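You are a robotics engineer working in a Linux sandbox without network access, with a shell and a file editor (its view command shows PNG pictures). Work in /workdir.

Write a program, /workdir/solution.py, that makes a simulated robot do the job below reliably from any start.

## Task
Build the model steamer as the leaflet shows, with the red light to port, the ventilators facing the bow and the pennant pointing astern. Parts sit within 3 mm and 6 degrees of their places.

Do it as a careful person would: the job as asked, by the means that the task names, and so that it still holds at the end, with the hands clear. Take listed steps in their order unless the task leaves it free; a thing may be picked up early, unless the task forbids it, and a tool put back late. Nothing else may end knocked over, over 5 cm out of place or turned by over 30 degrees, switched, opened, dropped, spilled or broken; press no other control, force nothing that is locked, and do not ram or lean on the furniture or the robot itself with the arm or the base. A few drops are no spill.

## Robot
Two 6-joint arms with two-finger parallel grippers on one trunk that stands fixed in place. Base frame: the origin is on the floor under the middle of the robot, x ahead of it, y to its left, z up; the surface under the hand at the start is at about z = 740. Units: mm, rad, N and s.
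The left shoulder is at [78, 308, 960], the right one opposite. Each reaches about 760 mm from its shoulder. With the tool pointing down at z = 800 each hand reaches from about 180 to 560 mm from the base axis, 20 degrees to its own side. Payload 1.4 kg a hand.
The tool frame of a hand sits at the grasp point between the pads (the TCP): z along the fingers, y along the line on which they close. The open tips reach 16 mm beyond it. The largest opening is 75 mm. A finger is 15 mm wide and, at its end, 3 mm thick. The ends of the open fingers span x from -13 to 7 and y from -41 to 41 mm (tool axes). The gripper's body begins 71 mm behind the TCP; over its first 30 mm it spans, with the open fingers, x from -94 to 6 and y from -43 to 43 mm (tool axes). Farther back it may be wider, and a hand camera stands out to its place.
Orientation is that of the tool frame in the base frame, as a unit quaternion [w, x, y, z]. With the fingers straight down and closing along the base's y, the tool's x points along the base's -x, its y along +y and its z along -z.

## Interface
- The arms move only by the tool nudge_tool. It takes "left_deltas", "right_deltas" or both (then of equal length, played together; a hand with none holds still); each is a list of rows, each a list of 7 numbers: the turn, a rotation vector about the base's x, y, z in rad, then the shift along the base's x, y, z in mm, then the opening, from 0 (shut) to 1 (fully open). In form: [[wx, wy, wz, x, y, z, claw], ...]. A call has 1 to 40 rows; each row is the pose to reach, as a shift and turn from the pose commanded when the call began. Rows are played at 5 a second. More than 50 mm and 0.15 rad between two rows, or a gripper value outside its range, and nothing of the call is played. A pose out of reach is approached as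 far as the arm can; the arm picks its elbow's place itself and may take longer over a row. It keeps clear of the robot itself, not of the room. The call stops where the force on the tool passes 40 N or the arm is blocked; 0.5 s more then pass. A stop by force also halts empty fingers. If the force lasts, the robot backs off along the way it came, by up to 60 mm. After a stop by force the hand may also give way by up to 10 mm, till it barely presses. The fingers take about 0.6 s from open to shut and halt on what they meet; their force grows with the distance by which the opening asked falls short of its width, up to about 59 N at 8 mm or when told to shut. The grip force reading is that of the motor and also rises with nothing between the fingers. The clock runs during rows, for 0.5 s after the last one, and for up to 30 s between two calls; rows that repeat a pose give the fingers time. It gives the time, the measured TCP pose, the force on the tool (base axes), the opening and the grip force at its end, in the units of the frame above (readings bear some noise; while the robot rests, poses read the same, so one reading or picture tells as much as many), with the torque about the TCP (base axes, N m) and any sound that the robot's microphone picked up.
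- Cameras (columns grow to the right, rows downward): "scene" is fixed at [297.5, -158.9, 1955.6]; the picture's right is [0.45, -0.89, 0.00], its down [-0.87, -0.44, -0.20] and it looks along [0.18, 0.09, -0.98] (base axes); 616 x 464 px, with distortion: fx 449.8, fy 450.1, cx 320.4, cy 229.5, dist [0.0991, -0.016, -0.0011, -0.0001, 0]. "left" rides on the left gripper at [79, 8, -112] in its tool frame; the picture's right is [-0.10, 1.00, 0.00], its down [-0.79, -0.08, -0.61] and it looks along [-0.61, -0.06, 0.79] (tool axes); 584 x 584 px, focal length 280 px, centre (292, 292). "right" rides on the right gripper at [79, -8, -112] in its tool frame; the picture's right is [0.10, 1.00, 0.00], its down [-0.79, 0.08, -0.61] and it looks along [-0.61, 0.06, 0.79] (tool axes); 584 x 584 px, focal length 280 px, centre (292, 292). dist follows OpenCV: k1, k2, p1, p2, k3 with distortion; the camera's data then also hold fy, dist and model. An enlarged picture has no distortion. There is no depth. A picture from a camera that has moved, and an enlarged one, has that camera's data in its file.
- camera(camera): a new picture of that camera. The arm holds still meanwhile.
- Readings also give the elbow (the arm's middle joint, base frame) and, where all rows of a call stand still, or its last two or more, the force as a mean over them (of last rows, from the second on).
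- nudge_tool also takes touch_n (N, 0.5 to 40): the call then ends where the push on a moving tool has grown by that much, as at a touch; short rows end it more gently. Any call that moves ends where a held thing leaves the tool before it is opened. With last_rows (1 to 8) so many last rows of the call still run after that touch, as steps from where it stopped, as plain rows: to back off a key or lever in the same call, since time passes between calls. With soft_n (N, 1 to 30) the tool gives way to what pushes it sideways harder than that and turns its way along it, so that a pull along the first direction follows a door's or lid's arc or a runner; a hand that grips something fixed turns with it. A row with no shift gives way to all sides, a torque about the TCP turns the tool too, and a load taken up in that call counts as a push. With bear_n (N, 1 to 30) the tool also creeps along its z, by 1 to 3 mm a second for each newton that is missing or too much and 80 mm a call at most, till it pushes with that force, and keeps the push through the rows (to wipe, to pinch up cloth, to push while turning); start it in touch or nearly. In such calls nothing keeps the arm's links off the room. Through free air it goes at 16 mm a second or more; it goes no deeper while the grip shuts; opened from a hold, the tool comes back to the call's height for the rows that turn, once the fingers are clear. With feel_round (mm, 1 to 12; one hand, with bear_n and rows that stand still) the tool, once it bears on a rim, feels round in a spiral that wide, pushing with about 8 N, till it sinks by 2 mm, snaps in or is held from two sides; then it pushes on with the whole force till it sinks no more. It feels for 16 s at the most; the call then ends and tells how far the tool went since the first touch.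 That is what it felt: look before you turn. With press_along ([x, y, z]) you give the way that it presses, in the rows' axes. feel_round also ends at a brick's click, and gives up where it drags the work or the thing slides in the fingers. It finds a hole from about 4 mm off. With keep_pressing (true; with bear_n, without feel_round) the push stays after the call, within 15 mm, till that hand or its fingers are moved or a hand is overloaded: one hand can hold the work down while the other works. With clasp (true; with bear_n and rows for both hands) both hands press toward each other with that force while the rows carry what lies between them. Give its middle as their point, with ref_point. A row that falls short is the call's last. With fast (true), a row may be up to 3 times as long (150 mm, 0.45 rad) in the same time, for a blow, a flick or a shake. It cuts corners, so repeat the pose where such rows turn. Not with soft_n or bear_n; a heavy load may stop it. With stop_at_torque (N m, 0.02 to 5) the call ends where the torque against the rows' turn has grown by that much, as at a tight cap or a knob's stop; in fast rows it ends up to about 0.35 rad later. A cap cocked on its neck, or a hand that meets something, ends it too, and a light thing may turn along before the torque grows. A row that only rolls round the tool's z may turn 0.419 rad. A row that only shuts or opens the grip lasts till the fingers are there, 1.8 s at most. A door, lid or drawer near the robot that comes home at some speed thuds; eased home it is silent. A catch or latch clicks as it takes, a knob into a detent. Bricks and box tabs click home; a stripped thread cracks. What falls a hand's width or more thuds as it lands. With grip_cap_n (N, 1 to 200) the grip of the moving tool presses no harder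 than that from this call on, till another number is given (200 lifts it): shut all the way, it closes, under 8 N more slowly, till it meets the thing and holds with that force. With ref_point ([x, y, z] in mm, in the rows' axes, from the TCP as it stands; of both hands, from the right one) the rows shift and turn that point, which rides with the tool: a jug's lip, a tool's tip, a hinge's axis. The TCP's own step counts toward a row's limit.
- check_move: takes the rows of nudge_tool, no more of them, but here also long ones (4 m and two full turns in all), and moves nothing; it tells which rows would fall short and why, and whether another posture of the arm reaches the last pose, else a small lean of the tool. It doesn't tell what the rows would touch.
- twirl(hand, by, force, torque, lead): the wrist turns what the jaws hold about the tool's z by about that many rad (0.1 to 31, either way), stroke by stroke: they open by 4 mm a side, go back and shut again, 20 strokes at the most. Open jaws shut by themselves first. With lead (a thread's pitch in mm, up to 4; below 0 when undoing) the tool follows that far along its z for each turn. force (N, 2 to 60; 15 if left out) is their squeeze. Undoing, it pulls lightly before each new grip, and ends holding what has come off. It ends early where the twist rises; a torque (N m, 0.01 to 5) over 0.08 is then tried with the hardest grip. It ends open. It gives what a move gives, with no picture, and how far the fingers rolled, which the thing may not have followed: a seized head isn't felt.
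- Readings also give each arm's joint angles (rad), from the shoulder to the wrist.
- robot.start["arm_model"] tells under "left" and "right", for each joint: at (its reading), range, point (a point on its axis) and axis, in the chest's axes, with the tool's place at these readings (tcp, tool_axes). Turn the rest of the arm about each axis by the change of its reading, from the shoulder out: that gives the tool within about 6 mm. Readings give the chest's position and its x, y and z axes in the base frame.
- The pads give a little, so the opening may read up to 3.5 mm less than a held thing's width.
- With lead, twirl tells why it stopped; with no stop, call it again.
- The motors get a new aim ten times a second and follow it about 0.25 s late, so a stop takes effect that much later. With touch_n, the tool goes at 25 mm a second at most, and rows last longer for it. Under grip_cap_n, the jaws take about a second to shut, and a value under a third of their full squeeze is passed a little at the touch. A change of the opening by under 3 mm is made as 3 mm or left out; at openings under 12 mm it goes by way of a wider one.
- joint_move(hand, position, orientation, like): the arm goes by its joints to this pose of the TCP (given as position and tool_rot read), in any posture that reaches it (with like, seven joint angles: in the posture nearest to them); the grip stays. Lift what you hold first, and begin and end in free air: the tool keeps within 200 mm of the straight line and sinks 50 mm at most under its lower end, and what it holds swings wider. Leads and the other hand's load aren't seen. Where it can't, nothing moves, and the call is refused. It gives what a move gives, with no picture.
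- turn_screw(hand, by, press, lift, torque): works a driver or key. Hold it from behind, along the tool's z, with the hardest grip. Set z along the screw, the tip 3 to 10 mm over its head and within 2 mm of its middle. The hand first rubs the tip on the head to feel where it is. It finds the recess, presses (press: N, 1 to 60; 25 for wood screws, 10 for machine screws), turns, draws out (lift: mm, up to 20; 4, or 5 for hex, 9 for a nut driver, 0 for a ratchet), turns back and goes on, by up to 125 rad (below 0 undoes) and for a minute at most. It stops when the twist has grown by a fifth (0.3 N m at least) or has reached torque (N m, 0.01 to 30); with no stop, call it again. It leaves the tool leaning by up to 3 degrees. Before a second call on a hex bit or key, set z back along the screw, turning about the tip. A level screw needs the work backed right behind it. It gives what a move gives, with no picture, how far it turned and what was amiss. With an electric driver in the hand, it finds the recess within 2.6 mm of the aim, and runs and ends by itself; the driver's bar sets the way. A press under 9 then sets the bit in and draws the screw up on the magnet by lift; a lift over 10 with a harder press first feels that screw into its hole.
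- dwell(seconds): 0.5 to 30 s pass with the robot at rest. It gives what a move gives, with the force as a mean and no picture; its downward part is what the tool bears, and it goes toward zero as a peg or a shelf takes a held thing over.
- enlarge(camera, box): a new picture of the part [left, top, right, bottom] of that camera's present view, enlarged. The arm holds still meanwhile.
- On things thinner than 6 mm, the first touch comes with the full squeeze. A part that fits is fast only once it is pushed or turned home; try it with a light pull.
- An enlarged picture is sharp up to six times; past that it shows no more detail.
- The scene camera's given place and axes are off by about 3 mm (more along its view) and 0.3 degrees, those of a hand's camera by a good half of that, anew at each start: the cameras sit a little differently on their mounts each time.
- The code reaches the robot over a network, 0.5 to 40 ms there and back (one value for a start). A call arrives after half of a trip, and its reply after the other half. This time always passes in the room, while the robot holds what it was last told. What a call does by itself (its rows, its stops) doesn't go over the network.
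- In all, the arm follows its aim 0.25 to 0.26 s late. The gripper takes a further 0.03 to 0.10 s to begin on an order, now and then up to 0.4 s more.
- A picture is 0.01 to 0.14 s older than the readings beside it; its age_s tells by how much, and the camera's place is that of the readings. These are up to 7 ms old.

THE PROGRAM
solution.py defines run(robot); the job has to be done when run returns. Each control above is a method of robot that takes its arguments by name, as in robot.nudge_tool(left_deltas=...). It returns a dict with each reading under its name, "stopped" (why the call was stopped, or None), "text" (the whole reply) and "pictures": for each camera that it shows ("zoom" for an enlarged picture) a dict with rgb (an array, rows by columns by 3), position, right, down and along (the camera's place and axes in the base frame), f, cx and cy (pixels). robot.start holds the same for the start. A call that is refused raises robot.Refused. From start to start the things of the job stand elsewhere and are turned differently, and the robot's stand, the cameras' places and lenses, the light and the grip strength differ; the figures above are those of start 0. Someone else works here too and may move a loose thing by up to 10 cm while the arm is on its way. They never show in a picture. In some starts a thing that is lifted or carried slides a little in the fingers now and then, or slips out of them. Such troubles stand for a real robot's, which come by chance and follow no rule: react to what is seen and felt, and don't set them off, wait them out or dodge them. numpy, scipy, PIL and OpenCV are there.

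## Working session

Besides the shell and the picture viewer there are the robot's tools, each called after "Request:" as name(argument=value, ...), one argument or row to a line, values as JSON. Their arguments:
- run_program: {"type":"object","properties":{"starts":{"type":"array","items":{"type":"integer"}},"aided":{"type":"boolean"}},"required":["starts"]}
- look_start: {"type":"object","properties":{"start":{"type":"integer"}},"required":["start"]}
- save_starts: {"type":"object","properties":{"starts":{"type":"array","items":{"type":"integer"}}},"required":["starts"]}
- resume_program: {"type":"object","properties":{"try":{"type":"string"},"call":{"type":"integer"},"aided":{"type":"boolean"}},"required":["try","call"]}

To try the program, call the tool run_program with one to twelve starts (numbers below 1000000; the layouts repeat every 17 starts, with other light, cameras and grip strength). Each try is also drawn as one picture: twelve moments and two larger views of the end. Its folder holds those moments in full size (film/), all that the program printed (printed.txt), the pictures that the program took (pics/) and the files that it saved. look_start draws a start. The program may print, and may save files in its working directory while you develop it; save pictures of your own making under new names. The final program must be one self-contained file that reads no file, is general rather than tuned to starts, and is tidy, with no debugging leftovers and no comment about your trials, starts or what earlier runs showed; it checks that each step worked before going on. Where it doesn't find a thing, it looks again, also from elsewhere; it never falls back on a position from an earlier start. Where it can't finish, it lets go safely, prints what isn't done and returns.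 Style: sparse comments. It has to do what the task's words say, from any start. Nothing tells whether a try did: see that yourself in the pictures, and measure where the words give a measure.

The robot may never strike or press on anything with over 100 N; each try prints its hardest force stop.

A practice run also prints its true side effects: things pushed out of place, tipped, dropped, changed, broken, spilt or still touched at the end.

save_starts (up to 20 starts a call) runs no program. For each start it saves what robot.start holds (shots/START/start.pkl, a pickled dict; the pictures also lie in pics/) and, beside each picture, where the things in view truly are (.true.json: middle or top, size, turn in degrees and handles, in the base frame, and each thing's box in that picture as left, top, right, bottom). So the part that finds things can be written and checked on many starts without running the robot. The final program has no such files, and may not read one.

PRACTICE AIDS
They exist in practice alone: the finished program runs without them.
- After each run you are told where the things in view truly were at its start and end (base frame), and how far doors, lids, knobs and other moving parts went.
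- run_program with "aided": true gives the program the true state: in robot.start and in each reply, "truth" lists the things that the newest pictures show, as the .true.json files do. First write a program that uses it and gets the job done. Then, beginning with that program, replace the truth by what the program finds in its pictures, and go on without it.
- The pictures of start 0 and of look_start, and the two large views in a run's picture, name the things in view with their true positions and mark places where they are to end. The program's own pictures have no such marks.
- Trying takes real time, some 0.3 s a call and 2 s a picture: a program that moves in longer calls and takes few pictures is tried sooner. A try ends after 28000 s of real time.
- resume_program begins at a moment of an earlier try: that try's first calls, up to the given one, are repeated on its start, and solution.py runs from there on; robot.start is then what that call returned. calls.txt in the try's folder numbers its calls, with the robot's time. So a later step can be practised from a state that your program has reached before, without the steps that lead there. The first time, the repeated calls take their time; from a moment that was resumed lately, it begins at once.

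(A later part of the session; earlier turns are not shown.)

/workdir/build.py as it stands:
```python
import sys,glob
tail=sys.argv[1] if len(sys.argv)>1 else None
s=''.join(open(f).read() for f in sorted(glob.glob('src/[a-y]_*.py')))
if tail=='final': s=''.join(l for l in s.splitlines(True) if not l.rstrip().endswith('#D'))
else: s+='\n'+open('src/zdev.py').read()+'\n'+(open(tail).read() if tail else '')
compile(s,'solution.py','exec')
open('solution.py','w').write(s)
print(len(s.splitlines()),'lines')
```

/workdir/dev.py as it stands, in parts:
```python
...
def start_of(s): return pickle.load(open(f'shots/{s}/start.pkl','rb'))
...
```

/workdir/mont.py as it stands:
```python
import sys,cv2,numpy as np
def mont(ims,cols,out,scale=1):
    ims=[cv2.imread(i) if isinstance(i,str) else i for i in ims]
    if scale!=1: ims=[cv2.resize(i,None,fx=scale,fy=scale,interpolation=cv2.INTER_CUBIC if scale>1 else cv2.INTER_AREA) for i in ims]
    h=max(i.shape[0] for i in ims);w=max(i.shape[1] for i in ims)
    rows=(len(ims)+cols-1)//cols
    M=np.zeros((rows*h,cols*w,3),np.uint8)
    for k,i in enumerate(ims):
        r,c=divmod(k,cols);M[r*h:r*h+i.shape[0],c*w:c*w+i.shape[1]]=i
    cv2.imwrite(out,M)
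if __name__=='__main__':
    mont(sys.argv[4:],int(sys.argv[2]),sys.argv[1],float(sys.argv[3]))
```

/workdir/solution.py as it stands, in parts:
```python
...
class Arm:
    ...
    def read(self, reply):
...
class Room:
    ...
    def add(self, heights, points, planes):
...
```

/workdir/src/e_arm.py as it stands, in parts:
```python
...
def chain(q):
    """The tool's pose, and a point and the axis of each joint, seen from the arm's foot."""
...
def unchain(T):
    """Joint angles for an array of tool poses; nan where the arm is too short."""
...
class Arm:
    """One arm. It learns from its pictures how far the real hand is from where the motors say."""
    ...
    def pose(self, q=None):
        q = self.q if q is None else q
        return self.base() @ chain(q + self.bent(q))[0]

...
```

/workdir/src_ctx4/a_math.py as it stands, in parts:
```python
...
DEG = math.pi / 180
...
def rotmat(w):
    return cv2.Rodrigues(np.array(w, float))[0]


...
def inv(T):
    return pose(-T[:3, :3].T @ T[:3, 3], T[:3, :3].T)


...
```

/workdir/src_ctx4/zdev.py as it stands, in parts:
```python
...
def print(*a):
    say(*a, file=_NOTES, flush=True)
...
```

```bash
cd /workdir && cat > lint.py <<'E'
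import ast,builtins,sys,symtable
src=open('solution.py').read();top=symtable.symtable(src,'s','exec')
defined={s.get_name() for s in top.get_symbols() if s.is_assigned() or s.is_imported() or s.is_namespace()}|set(dir(builtins))
used=set()
def walk(t):
    for s in t.get_symbols():
        if s.is_global() and s.is_referenced():
            used.add(s.get_name())
            if s.get_name() not in defined: print('undefined',s.get_name(),'in',t.get_name())
        if t.get_type()=='function' and s.is_local() and s.is_assigned() and not s.is_referenced() and not s.is_parameter() and s.get_name()!='_' and len(sys.argv)>1:
            if not any(s.get_name() in [x.get_name() for x in c.get_symbols()] for c in t.get_children()): print('unused local',s.get_name(),t.get_name())
    for c in t.get_children(): walk(c)
walk(top)
if len(sys.argv)>1:
    print('unused',[n for n in defined-set(dir(builtins))-used])
    tree=ast.parse(src);attrs={n.attr for n in ast.walk(tree) if isinstance(n,ast.Attribute) and isinstance(n.ctx,ast.Load)}
    print('unused methods',[f.name for c in tree.body if isinstance(c,ast.ClassDef) for f in c.body if isinstance(f,ast.FunctionDef) and f.name not in attrs and f.name!='__init__'])
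    print('unused attrs',{n.attr for n in ast.walk(tree) if isinstance(n,ast.Attribute) and isinstance(n.ctx,ast.Store)}-attrs)
    print('long lines',[i+1 for i,l in enumerate(src.splitlines()) if len(l)>130])
E
python3 lint.py
```

```text
(no output)
```

Request:
run_program(
  starts=[0],
  aided=true,
)

```text
start 0: the program ran to its end; ended at 5908 s after 4001 calls; force stops 4, the hardest at 40 N; side effects: st hatch0 is still touched; picture: runs/014_start0/film.png
truly, at the start (base frame, mm): long saloon middle [384.0, 247.0, 764.0], turned 47.0 degrees; boat deck middle [440.0, -360.0, 768.0], turned -90.0 degrees; wheelhouse middle [539.0, 388.0, 759.0], turned 3.0 degrees; stern cabin middle [466.0, 117.0, 761.0], turned 74.0 degrees; funnel middle [626.0, 358.0, 774.0], turned -105.0 degrees; brass binnacle middle [561.0, 220.0, 760.0], turned 176.0 degrees; capstan middle [641.0, 214.0, 759.0], turned 83.0 degrees; red side light middle [640.0, -380.0, 759.0], turned -72.0 degrees; cowl ventilator middle [534.0, -374.0, 772.0], turned -53.0 degrees; lifeboat middle [396.0, 19.0, 761.0], turned -101.0 degrees; hatch cover middle [353.0, 111.0, 758.0], turned 10.0 degrees; green side light middle [545.0, -484.0, 749.0], turned 107.0 degrees; cowl ventilator middle [531.0, -442.0, 772.0], turned 147.0 degrees; lifeboat middle [408.0, -158.0, 761.0], turned -180.0 degrees; hatch cover middle [368.0, -57.0, 758.0], turned -83.0 degrees; foremast middle [340.0, -310.0, 826.0], turned -90.0 degrees
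truly, at the end (base frame, mm): long saloon middle [588.0, -76.0, 849.0], turned 94.0 degrees; boat deck middle [588.0, -76.0, 881.0], turned -87.0 degrees; wheelhouse middle [337.0, -202.0, 769.0], turned 0.0 degrees; stern cabin middle [467.0, 117.0, 761.0], turned 74.0 degrees; funnel middle [589.0, -90.0, 917.0], turned -98.0 degrees; brass binnacle middle [562.0, 220.0, 760.0], turned 176.0 degrees; capstan middle [580.0, -257.0, 844.0], turned 66.0 degrees; red side light middle [621.0, -150.0, 877.0], turned -69.0 degrees; cowl ventilator middle [617.0, -101.0, 890.0], turned -90.0 degrees; lifeboat middle [719.0, 111.0, 751.0], turned -104.0 degrees; hatch cover middle [582.0, -188.0, 856.0], turned -90.0 degrees; cowl ventilator middle [528.0, -475.0, 752.0], turned -33.0 degrees; lifeboat middle [483.0, -23.0, 761.0], turned 39.0 degrees; hatch cover middle [465.0, -140.0, 764.0], turned -1.0 degrees; foremast middle [341.0, -310.0, 826.0], turned -90.0 degrees; mainmast middle [341.0, -360.0, 822.0], turned -90.0 degrees
~~~~^^^^^^^^^^^^^^^^^^^^^^^^^^^^^^^^^^^^^^^^^^^^^^^^^^^^^^^^^^^^^^^^^^^^^^^^^^
  File "solution.py", line 891, in trim
    self.tap(wanted)
    ~~~~~~~~^^^^^^^^
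  File "solution.py", line 865, in tap
    self.play(self.rows([self.aim, before, before + np.clip(pulse, -3 * DEG, 3 * DEG), rest, rest], 47.0))
    ~~~~~~~~~^^^^^^^^^^^^^^^^^^^^^^^^^^^^^^^^^^^^^^^^^^^^^^^^^^^^^^^^^^^^^^^^^^^^^^^^^^^^^^^^^^^^^^^^^^^^^
  File "solution.py", line 800, in play
    reply = self.robot.nudge_tool(**{self.hand + '_deltas': rows})
  File "solution.py", line 2209, in call
    if s.n > 4000: raise SystemError('too many calls')
                   ^^^^^^^^^^^^^^^^^^^^^^^^^^^^^^^^^^^
SystemError: too many calls

calls 4001 pics 1025 t 5908.4 cpu 477
```

```bash
cd /workdir; wc runs/014_start0/notes.txt; head -60 runs/014_start0/notes.txt | cut -c1-190
```

```text
  909 11264 62081 runs/014_start0/notes.txt
ship [579.47 -81.57 750.  ] -90.0 0.71
fingers left 0.83 [-1.19 -1.74  1.37]
fingers right 0.83 [ 1.16  0.38 -1.72]
survey: missing []
STEP 0 n 44 pick saloon r w59 t38>38 ln-12 lee27 fr20/20 c2
   truth-belief lying saloon [ 0.3 -6.3  0.1] dyaw 0 tilt 0/0 at [-327. -196.   14.]
  changed [-0.22  0.01 -0.09] [ 6.84 -0.22 -3.07]
STEP 0 n 47 pick saloon r w59 t38>38 ln-12 lee28 fr15/20 c2
   truth-belief lying saloon [ 0.5 -6.2  0.2] dyaw 0 tilt 0/0 at [-327. -196.   14.]
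STEP 0 n 60 hold saloon r w57 t36>37 ln-4 lee32 fr0/20 c6 ->[ 465. -240.  -10.]t0
STEP 0 n 72 pick saloon r w59 t32>32 ln12 lee15 fr14/20 c2
STEP 0 n 82 hold saloon r w58 t32>32 ln8 lee16 fr20/20 c0
  orient 0.59 156 29 True
  BLOCKED n15 lead 39.5 try 0,0 hover [-2.2 -2.1 39.9] sunk [-3.2 -2.  37.2] [-0.4  0.6 -0.2 -2.8 -2.6 37.4]
   truth-belief blocked saloon [ 1.5 -1.5  2. ] dyaw 0 tilt 1/1 at [ -1.  -4. 138.]
  BLOCKED n15 lead 39.5 try 0,0 hover [-0.4 -1.  42.2] sunk [-0.  -0.7 38. ] [ 1.1  0.8 -0.  -1.5 -0.8 37.7]
   truth-belief blocked saloon [ 2.  -1.9  1.7] dyaw -0 tilt 1/1 at [ -2.  -3. 138.]
  in n20 lead 39.5 drop 0.0 hover [ 0.7 -0.4 41. ] h 37.6 37.2 22.4 seen [ 1.7 -0.5  0.2 -0.1  0.6 23. ]
  seated saloon True sup 0.81 n 347 [ 0.   0.6  0.2  0.  -0.2  0.1]
STEP 1 n 150 pick boat deck r w10 t30>30 ln0 lee16 fr20/20 c2
STEP 1 n 160 hold boat deck r w10 t30>30 ln-0 lee17 fr20/20 c0
  orient 0.68 851 26 True
  BLOCKED n15 lead 11.5 try 0,0 hover [-1.9 -2.  12.5] sunk [-2.2 -2.1 10.5] [-0.5  0.3 -0.1 -1.9 -2.3 10.4]
   truth-belief blocked boat deck [-0.1 -1.3  1.2] dyaw 0 tilt 0/1 at [ -3.  -3. 142.]
  orient 0.28 462 5 False
  BLOCKED n6 lead 11.5 try 0,0 hover [-0.8 -0.4 17. ] sunk [-1.2 -0.9 10.8] [ 0.3  0.6 -0.2 -2.3 -2.  11.4]
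   truth-belief blocked boat deck [-1.1 -1.9  0.2] dyaw 0 tilt 0/1 at [ -4.  -4. 142.]
  orient 0.65 435 26 True
  in n15 lead 11.5 drop 0.0 hover [ 0.1 -0.1 15.1] h -0.1 -0.1 -0.1 seen [-0.2 -0.1 -0.2 -0.3  0.   2.2]
  seated boat deck True sup 0.77 n 400 [-0.1  0.2 -0.1  0.1 -0.1  0.2]
STEP 2 n 214 pick funnel l w26 t48>48 ln0 lee24 fr15/20 c3
STEP 2 n 228 hold funnel l w26 t50>50 ln-0 lee22 fr18/18 c2
  in n18 lead 16 drop 0.0 hover [ 0.   0.8 18.6] h 15.3 6.4 2.7 seen [ 0.4  0.2 -0.3  0.3  0.4  2.6]
  seated funnel True sup 0.73 n 406 [ -0.6  -0.4 -10.1   0.4  -0.2   0.4]
STEP 3 n 256 pick wheelhouse l w30 t5>6 ln0 lee22 fr20/20 c6 ->[ -75. -120.    0.]t0
STEP 3 n 266 hold wheelhouse l w30 t6>6 ln-1 lee20 fr20/20 c0 ->[ -75. -120.    0.]t0
STEP 3 n 278 pick wheelhouse r w46 t32>32 ln12 lee22 fr12/20 c3
STEP 3 n 291 hold wheelhouse r w45 t31>31 ln9 lee16 fr20/20 c0
  orient 0.25 1079 9 False
  slid [-6.19 -0.42 -3.25 -1.26  2.77  2.24]
STEP 3 n 295 hold wheelhouse r w44 t31>30 ln2 lee18 fr0/20 c9 ->[ 480. -180.  -10.]t0
STEP 3 n 303 pick wheelhouse r w47 t22>22 ln12 lee19 fr20/20 c2
STEP 3 n 316 hold wheelhouse r w45 t22>20 ln6 lee23 fr0/20 c12 ->[ 120. -240.    0.]t0
STEP 3 n 323 pick wheelhouse r w47 t22>22 ln12 lee19 fr20/20 c2
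STEP 3 n 336 hold wheelhouse r w45 t21>19 ln6 lee15 fr0/20 c15 ->[ 480. -180.  -10.]t0
  slid [-3.42 -0.83 -1.08 -0.21  1.41  0.06]
STEP 3 n 339 hold wheelhouse r w44 t19>19 ln3 lee15 fr20/20 c0 ->[ 480. -180.  -10.]t0
STEP 3 n 347 pick wheelhouse r w47 t22>22 ln12 lee19 fr20/20 c2
STEP 3 n 357 hold wheelhouse r w45 t22>20 ln6 lee23 fr0/20 c18 ->[ 120. -240.    0.]t0
STEP 3 n 364 pick wheelhouse r w47 t22>22 ln12 lee19 fr20/20 c2
STEP 3 n 375 hold wheelhouse r w45 t21>21 ln10 lee13 fr18/18 c3
  BLOCKED n11 lead 10 try 0,0 hover [-0.1  0.3 16.9] sunk [ 2.   1.8 12.3] [ 0.4 -0.1 -0.2  0.8 -0.  13.2]
   truth-belief blocked wheelhouse [ 0.8 -1.2 -0.4] dyaw 0 tilt 4/3 at [ 59.  -1. 149.]
  orient 0.66 783 35 True
  BLOCKED n15 lead 10 try 0,0 hover [-3.4  0.3 16.5] sunk [-0.2  1.3 13.3] [ 1.4  1.4 -0.3 -5.5  0.1 10.3]
   truth-belief blocked wheelhouse [2.8 0.3 0.6] dyaw -2 tilt 5/2 at [ 61.  -6. 147.]
  orient 0.22 776 8 False
  BLOCKED n13 lead 10 try 1.5,0 hover [-0.6 -0.4 11.7] sunk [ 2.8  0.9 20.2] [-1.3 -2.4 -1.3  2.8  0.9 20.2]
   truth-belief blocked wheelhouse [ 2.3 -8.  -9.4] dyaw 0 tilt 5/6 at [ 59.  -7. 147.]
TROUBLE 429 out of reach
```

```bash
cd /workdir && grep -n -E "seated|TROUBLE|NO PLAN|look_around|survey|STOP" runs/014_start0/notes.txt | cut -c1-120 | head -70; grep -c BLOCKED runs/014_start0/notes.txt; grep -c "  in n" runs/014_start0/notes.txt; ls -la --time-style=full-iso runs/014_start0/ | head; stat -c %y solution.py
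```

```text
4:survey: missing []
19:  seated saloon True sup 0.81 n 347 [ 0.   0.6  0.2  0.  -0.2  0.1]
30:  seated boat deck True sup 0.77 n 400 [-0.1  0.2 -0.1  0.1 -0.1  0.2]
34:  seated funnel True sup 0.73 n 406 [ -0.6  -0.4 -10.1   0.4  -0.2   0.4]
60:TROUBLE 429 out of reach
77:TROUBLE 520 out of reach
113:  seated lifeboat False sup 0.17 n 390 [-0.1  1.1  2.1 -0.1 -0.   2.4]
118:TROUBLE 726 the lifeboat is not where it was
120:TROUBLE 736 the lifeboat is not between the fingers
123:TROUBLE 740 the lifeboat is not where it was
125:look_around: missing ['lifeboat']
129:TROUBLE 764 the lifeboat is not between the fingers
169:TROUBLE 959 the lifeboat does not go home
199:TROUBLE 1121 the lifeboat does not go home
228:TROUBLE 1293 the lifeboat does not go home
245:TROUBLE 1380 out of reach
272:TROUBLE 1470 the lifeboat does not go home
302:TROUBLE 1589 the lifeboat does not go home
331:TROUBLE 1702 the lifeboat does not go home
335:TROUBLE 1719 the lifeboat is not between the fingers
339:TROUBLE 1722 the lifeboat is not where it was
340:look_around: missing []
372:TROUBLE 1829 the lifeboat does not go home
375:TROUBLE 1849 the lifeboat is not between the fingers
391:  seated lifeboat False sup 0.21 n 448 [-1.1  4.6 -0.9 -0.2 -0.3  5.1]
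396:TROUBLE 1909 the lifeboat is not where it was
397:NO PLAN lifeboat
400:TROUBLE 1913 the ventilator is not where it was
416:  seated ventilator False sup 0.63 n 388 [ 4.5 -2.4 -1.5  0.9  0.5 -0.3]
421:TROUBLE 1978 the ventilator is not where it was
426:look_around: missing []
435:TROUBLE 1996 the ventilator is not where it was
436:NO PLAN ventilator
437:NO PLAN ventilator
445:  seated red light True sup 0.91 n 241 [-0.1  0.3 -1.9 -1.  -0.4  0.2]
456:  seated green light False sup 0.15 n 285 [-0.6  0.3 -2.5  0.3  0.2  6.9]
461:TROUBLE 2068 the green light is not where it was
463:look_around: missing []
467:TROUBLE 2075 the green light is not where it was
469:look_around: missing []
473:TROUBLE 2082 the green light is not where it was
475:look_around: missing []
479:TROUBLE 2089 the green light is not where it was
481:look_around: missing []
485:TROUBLE 2096 the green light is not where it was
487:look_around: missing []
498:TROUBLE 2109 the green light is not where it was
500:look_around: missing []
504:TROUBLE 2116 the green light is not where it was
506:look_around: missing []
510:TROUBLE 2123 the green light is not where it was
512:look_around: missing []
516:TROUBLE 2130 the green light is not where it was
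518:look_around: missing []
522:TROUBLE 2137 the green light is not where it was
532:  seated capstan True sup 0.87 n 246 [-0.4 -0.2 -1.2 -0.4  0.1  1.5]
560:TROUBLE 2338 the hatch cover does not go home
571:   STOP 2402 nudge_tool stopped in row 3 (left hand): the force on the tool passed its limit at 40 N (the readings a
572:TROUBLE 2402 the arm stopped short: stopped in row 3 (left hand): the force on the tool passed its limit at 40 N (th
596:TROUBLE 2531 the hatch cover does not go home
620:   STOP 2671 nudge_tool stopped in row 4 (left hand): the force on the tool passed its limit at 40 N (the readings a
621:TROUBLE 2671 the arm stopped short: stopped in row 4 (left hand): the force on the tool passed its limit at 40 N (th
669:TROUBLE 2931 out of reach
672:   STOP 2936 nudge_tool stopped in row 6 (left hand): the force on the tool passed its limit at 40 N (the readings a
673:TROUBLE 2936 the arm stopped short: stopped in row 6 (left hand): the force on the tool passed its limit at 40 N (th
693:TROUBLE 3036 out of reach
719:TROUBLE 3205 out of reach
726:   STOP 3234 nudge_tool stopped in row 4 (left hand): the force on the tool passed its limit at 40 N (the readings a
727:TROUBLE 3234 the arm stopped short: stopped in row 4 (left hand): the force on the tool passed its limit at 40 N (th
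730:TROUBLE 3239 out of reach
163
12
total 34224
drwxr-xr-x  4 agent agent     4096 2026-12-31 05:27:00.467537962 +0000 .
drwxr-xr-x 38 agent agent     4096 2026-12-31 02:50:19.727141454 +0000 ..
-rw-r--r--  1 agent agent    94656 1970-01-01 00:00:00.000000000 +0000 calls.txt
drwxr-xr-x  2 agent agent     4096 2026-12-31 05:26:59.863537936 +0000 film
-rw-r--r--  1 agent agent  1232719 1970-01-01 00:00:00.000000000 +0000 film.png
-rw-r--r--  1 agent agent 33435994 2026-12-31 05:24:58.071532799 +0000 log.pkl
-rw-r--r--  1 agent agent    62081 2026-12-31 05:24:57.751532786 +0000 notes.txt
drwxr-xr-x  2 agent agent    69632 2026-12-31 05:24:43.043532166 +0000 pics
-rw-r--r--  1 agent agent      739 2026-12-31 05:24:57.751532786 +0000 printed.txt
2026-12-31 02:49:36.919379347 +0000
```

```bash
cd /workdir && cat ctl.py; cat > t50.py <<'E'
from dev import *
from ctl import plays
d=sys.argv[1];a,b=int(sys.argv[2]),int(sys.argv[3])
log=pickle.load(open(d+'/log.pkl','rb'))
st=start_of(int(d.split('start')[1])%17)
def qof(r,hand):
    j,s=r[hand+'_joint angles'],-(1 if hand=='left' else -1)
    return np.array([s*j[0],j[1],j[3],j[4],s*(j[5]-math.pi/2),s*j[6]])
arms={h:Arm(NS(start=st),h,None) for h in('left','right')}
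for e in log:
    if e['call']=='joint_move':
        A=arms[e['kw']['hand']];w,x,y,z=e['kw']['orientation'];A.aim=unchain(inv(A.foot)@pose(e['kw']['position'],Rotation.from_quat([x,y,z,w]).as_matrix()));A.read(e['r'])
    if e['call']=='nudge_tool':
        h='left' if 'left_deltas' in e['kw'] else 'right';A=arms[h];T=chain(A.aim)[0];q0=A.q.copy()
        qs=np.array([unchain(pose(T[:3,3]+r[3:6],rotmat(r[:3])@T[:3,:3])) for r in np.array(e['kw'][h+'_deltas'])])
        A.read(e['r']);A.aim=qs[-1]
        if a<=e['n']<=b:
            ext=qs[np.abs(qs-q0).argmax(0),np.arange(6)]-q0
            print(e['n'],len(qs),'want',(qs[-1]-q0)/DEG,'got',(A.q-q0)/DEG,'dp',(chain(A.q)[0]-chain(q0)[0])[:3,3].round(1),'F',np.round(e['r'][h+'_ft_force']),('q',(A.q/DEG).round()) if e['n']==a else '')
E
python3 t50.py runs/014_start0 82 125 | cut -c1-190
```

```text
from dev import *
def plays(d,s):
    log=pickle.load(open(d+'/log.pkl','rb'));st=start_of(s%17)
    A={h:Arm(NS(start=st),h,None) for h in('left','right')};aim={};out=[]
    for e in log:
        if e['call']=='joint_move':
            h=e['kw']['hand'];w,*v=e['kw']['orientation'];aim[h]=inv(A[h].foot)@pose(e['kw']['position'],Rotation.from_quat([*v,w]).as_matrix());A[h].read(e['r'])
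        if e['call']=='nudge_tool':
            h='left' if 'left_deltas' in e['kw'] else 'right';a=A[h];q0=a.q.copy();a.read(e['r'])
            Ts=np.array([pose(aim[h][:3,3]+r[3:6],rotmat(r[:3])@aim[h][:3,:3]) for r in np.array(e['kw'][h+'_deltas'])])
            out.append(NS(n=e['n'],h=h,q0=q0/DEG,q1=a.q/DEG,a0=unchain(aim[h])/DEG,path=unchain(Ts)/DEG,w=a.width,claw=e['kw'][h+'_deltas'][-1][6],d=d))
            aim[h]=Ts[-1]
    return out
83 23 want [ 69.86  30.84 -92.17  59.04   0.83  10.46] got [ 69.73  30.89 -92.01  59.71   1.35  10.22] dp [237.  447.1 132.3] F [-10.  -0.  -2.] 
86 7 want [-0.23  0.27  2.49 -3.94 -0.29  0.4 ] got [-0.12  1.1   0.99 -2.5   0.23  0.16] dp [  5.5  -0.7 -13.8] F [ 6.  1. -1.] 
89 4 want [-0.    0.   -0.2  -0.63 -0.44  0.19] got [-0.02  0.1   0.11 -0.28 -0.18  0.04] dp [ 0.5  0.3 -0.9] F [-11.  -1.  -3.] 
90 4 want [-0.    0.   -0.39 -0.26 -0.36  0.11] got [ 0.09 -0.08  1.09 -0.64 -0.07  0.32] dp [-1.1  0.8 -4.2] F [-8. -1. -3.] 
91 4 want [-0.   -0.38 -0.64  0.    0.    0.  ] got [-0.08 -0.62 -0.48  0.39  0.36 -0.01] dp [ 1.2 -1.3  7.2] F [ 1.  1. -1.] 
92 4 want [-0.    0.24 -0.   -0.5  -0.74  0.  ] got [-0.04  1.19 -0.5   0.01 -0.7  -0.11] dp [-0.2  1.1 -7.1] F [5. 1. 0.] 
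93 4 want [-0.   -0.52 -0.25  0.   -0.26 -0.14] got [ 0.07 -0.41  0.39 -0.   -0.09 -0.26] dp [-1.2  0.7  2. ] F [-12.  -1.  -1.] 
94 4 want [-0.   -0.18 -0.59  0.    0.    0.18] got [-0.06 -0.9   2.31 -1.09  0.01  0.28] dp [-1.9 -1.  -2.7] F [ 0. -1. -1.] 
95 4 want [-0.   -0.34 -0.61 -0.42 -0.26  0.  ] got [-0.01 -0.34  0.08 -0.13 -0.12  0.01] dp [0.5 0.3 3.1] F [-0. -0. -1.] 
96 4 want [-0.    0.   -0.65 -0.33 -0.17  0.  ] got [-0.02  0.13  0.02 -0.5  -0.07 -0.1 ] dp [ 1.4  0.2 -0.8] F [-3. -0. -1.] 
97 4 want [-0.   -0.22 -0.46  0.   -0.19  0.  ] got [ 0.12  0.   -0.24  0.19 -0.17  0.01] dp [-0.5  1.5  1.4] F [-11.  -1.  -2.] 
98 4 want [-0.   -0.2  -0.45  0.    0.35  0.  ] got [ 0.03 -0.21  0.44 -0.46  1.55 -0.01] dp [ 1.5 -2.9 -3.1] F [ 2.  0. -1.] 
99 4 want [-0.   -0.36 -0.19  0.   -1.09  0.  ] got [ 0.03 -0.3   0.72 -0.2  -0.38  0.08] dp [-1.5  0.8 -0. ] F [ 1.  0. -0.] 
100 4 want [-0.   -0.23 -0.58  0.   -0.65  0.  ] got [-0.1  -0.61  1.09 -0.54 -0.42 -0.1 ] dp [-1.  -0.2  1.2] F [ 5.  1. -1.] 
101 9 want [-0.    0.89 -0.    0.    0.    0.  ] got [ 0.03  0.48 -0.42  0.51  0.    0.09] dp [-0.9  0.1 -2.6] F [-2. -1.  1.] 
102 5 want [ 0.05  1.37  0.94 -0.66  1.24 -0.23] got [-0.04  0.02  0.02  0.01 -0.01 -0.1 ] dp [-0.1 -0.3 -0.3] F [-0. -0.  4.] 
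103 2 want [-0.  0. -0.  0.  0.  0.] got [-0.05  0.03 -0.1   0.01 -0.12  0.  ] dp [ 0.4 -0.2  0.5] F [1. 0. 0.] 
105 6 want [ 0.12  1.07 -3.65  1.95 -0.28 -0.06] got [ 0.02  2.24 -4.7   3.02 -0.06 -0.12] dp [1.5 0.6 1.2] F [-7. -1. -2.] 
108 5 want [-0.    0.   -0.95 -0.59 -0.8   0.41] got [ 0.1   0.28 -0.29 -0.96 -0.38  0.5 ] dp [3.5 2.4 0.3] F [ 4.  0. -2.] 
109 4 want [-0.   -0.67 -0.    0.    0.   -0.3 ] got [-0.06 -0.33  0.61  0.17  0.2  -0.35] dp [-1.9 -1.3 -0.6] F [-0. -1. -2.] 
110 4 want [-0.   -0.26 -0.66  0.   -0.48  0.27] got [-0.03 -0.89  2.08 -1.13 -0.56  0.38] dp [-1.5  0.6 -0.4] F [-2. -0. -2.] 
111 4 want [-0.   -0.42 -0.53 -0.3   0.    0.  ] got [-0.07 -0.97  1.93 -1.31  0.33  0.03] dp [ 0.  -1.4 -0.7] F [-9. -1. -3.] 
112 4 want [-0.   -0.3  -0.56 -0.32 -0.64  0.  ] got [ 0.09 -0.45  0.37 -0.47 -0.29 -0.02] dp [0.3 1.6 3.2] F [ 5. -0. -0.] 
113 4 want [-0.    0.   -0.72  0.    0.    0.  ] got [-0.01  0.08 -0.22  0.1   0.18  0.02] dp [ 0.5 -0.4 -0. ] F [-0. -1. -1.] 
114 4 want [-0.    0.   -0.64  0.   -0.24  0.  ] got [-0.    0.12 -0.02  0.31 -0.19  0.1 ] dp [-1.1  0.2 -0.8] F [-3. -0. -1.] 
115 4 want [-0.    0.   -0.96  0.    0.    0.  ] got [ 0.06  0.2  -0.56  0.17  0.26 -0.04] dp [0.9 0.1 0.3] F [-10.  -2.  -3.] 
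116 4 want [-0.   -0.17 -0.6   0.    0.    0.  ] got [-0.09  1.31 -2.86  1.66  0.13  0.06] dp [ 2.2 -0.8  1.1] F [2. 0. 0.] 
117 4 want [-0.   -0.29 -0.    0.   -0.52 -0.1 ] got [-0.01  0.56 -1.34  1.26 -0.28 -0.15] dp [-1.1  0.3  1.3] F [-1.  0.  0.] 
118 4 want [-0.    0.   -0.51  0.   -0.27  0.  ] got [ 0.05  0.07  0.44 -0.22  0.02 -0.12] dp [-0.9  0.3 -2.8] F [ 6.  1. -0.] 
119 4 want [-0.   -0.18 -0.67  0.   -0.14  0.  ] got [ 0.02  0.68 -1.93  1.01  0.26  0.02] dp [ 1.6 -0.1  2.3] F [ 2.  0. -0.] 
120 11 want [-0.    1.13 -0.    0.    0.    0.  ] got [-0.03  0.17  0.69 -0.61 -0.2  -0.02] dp [-0.1  0.1 -4.2] F [-12.  -2.  -1.] 
121 11 want [ 0.46 -1.46  5.87 -3.08  2.97  0.03] got [ 0.1  -2.02  4.07 -2.31  0.41  0.02] dp [-2.3 -0.3 -1.2] F [ 0. -1.  4.] 
122 2 want [-0.  0. -0.  0.  0.  0.] got [-0.05  0.28 -0.58  0.28 -0.3  -0.01] dp [0.5 0.2 0.8] F [-9. -0. -1.] 
124 5 want [ 0.39  0.11 -2.44  1.66  1.24  0.09] got [ 0.13  0.32 -1.3   0.92  0.72  0.08] dp [ 0.6 -0.2  1.5] F [ 8.  1. -0.] 
```

```bash
cd /workdir; ls; wc -l src/*.py
```

```text
ba.py
build.py
cal0.pkl
cal1.pkl
cal2.pkl
colours.pkl
ctl.py
dev.py
dry.py
e1.py
e2.py
e3.py
e4.py
e5.py
fake.py
finger.pkl
k0_old.py
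lib0.py
lint.py
log.pkl
mkviews.py
mont.py
notes.txt
o1.txt
o2.txt
out.pkl
par.json
pics
pmodels.py
runs
shots
solution.py
src
src_ctx3
src_ctx4
start0
t1.py
t10.py
t11.py
t12.py
t13.py
t14.py
t15.py
t16.py
t17.py
t18.py
t19.py
t2.py
t20.py
t21.py
t22.py
t23.py
t24.py
t25.py
t26.py
t27.py
t28.py
t29.py
t3.py
t30.py
t31.py
t32.py
t33.py
t34.py
t35.py
t36.py
t37.py
t38.py
t39.py
t4.py
t40.py
t41.py
t42.py
t43.py
t44.py
t45.py
t46.py
t47.py
t48.py
t49.py
t5.py
t50.py
t6.py
t7.py
t8.py
t9.py
truth.pkl
v
views
x1.py
x2.py
x3.py
    94 src/a_math.py
   110 src/b_shape.py
   215 src/c_kit.py
   207 src/d_see.py
   286 src/e_arm.py
   176 src/f_hand.py
   128 src/g_site.py
   101 src/h_find.py
   185 src/i_search.py
   262 src/j_plan.py
   252 src/k_act.py
   161 src/l_job.py
    64 src/zdev.py
  2241 total
```

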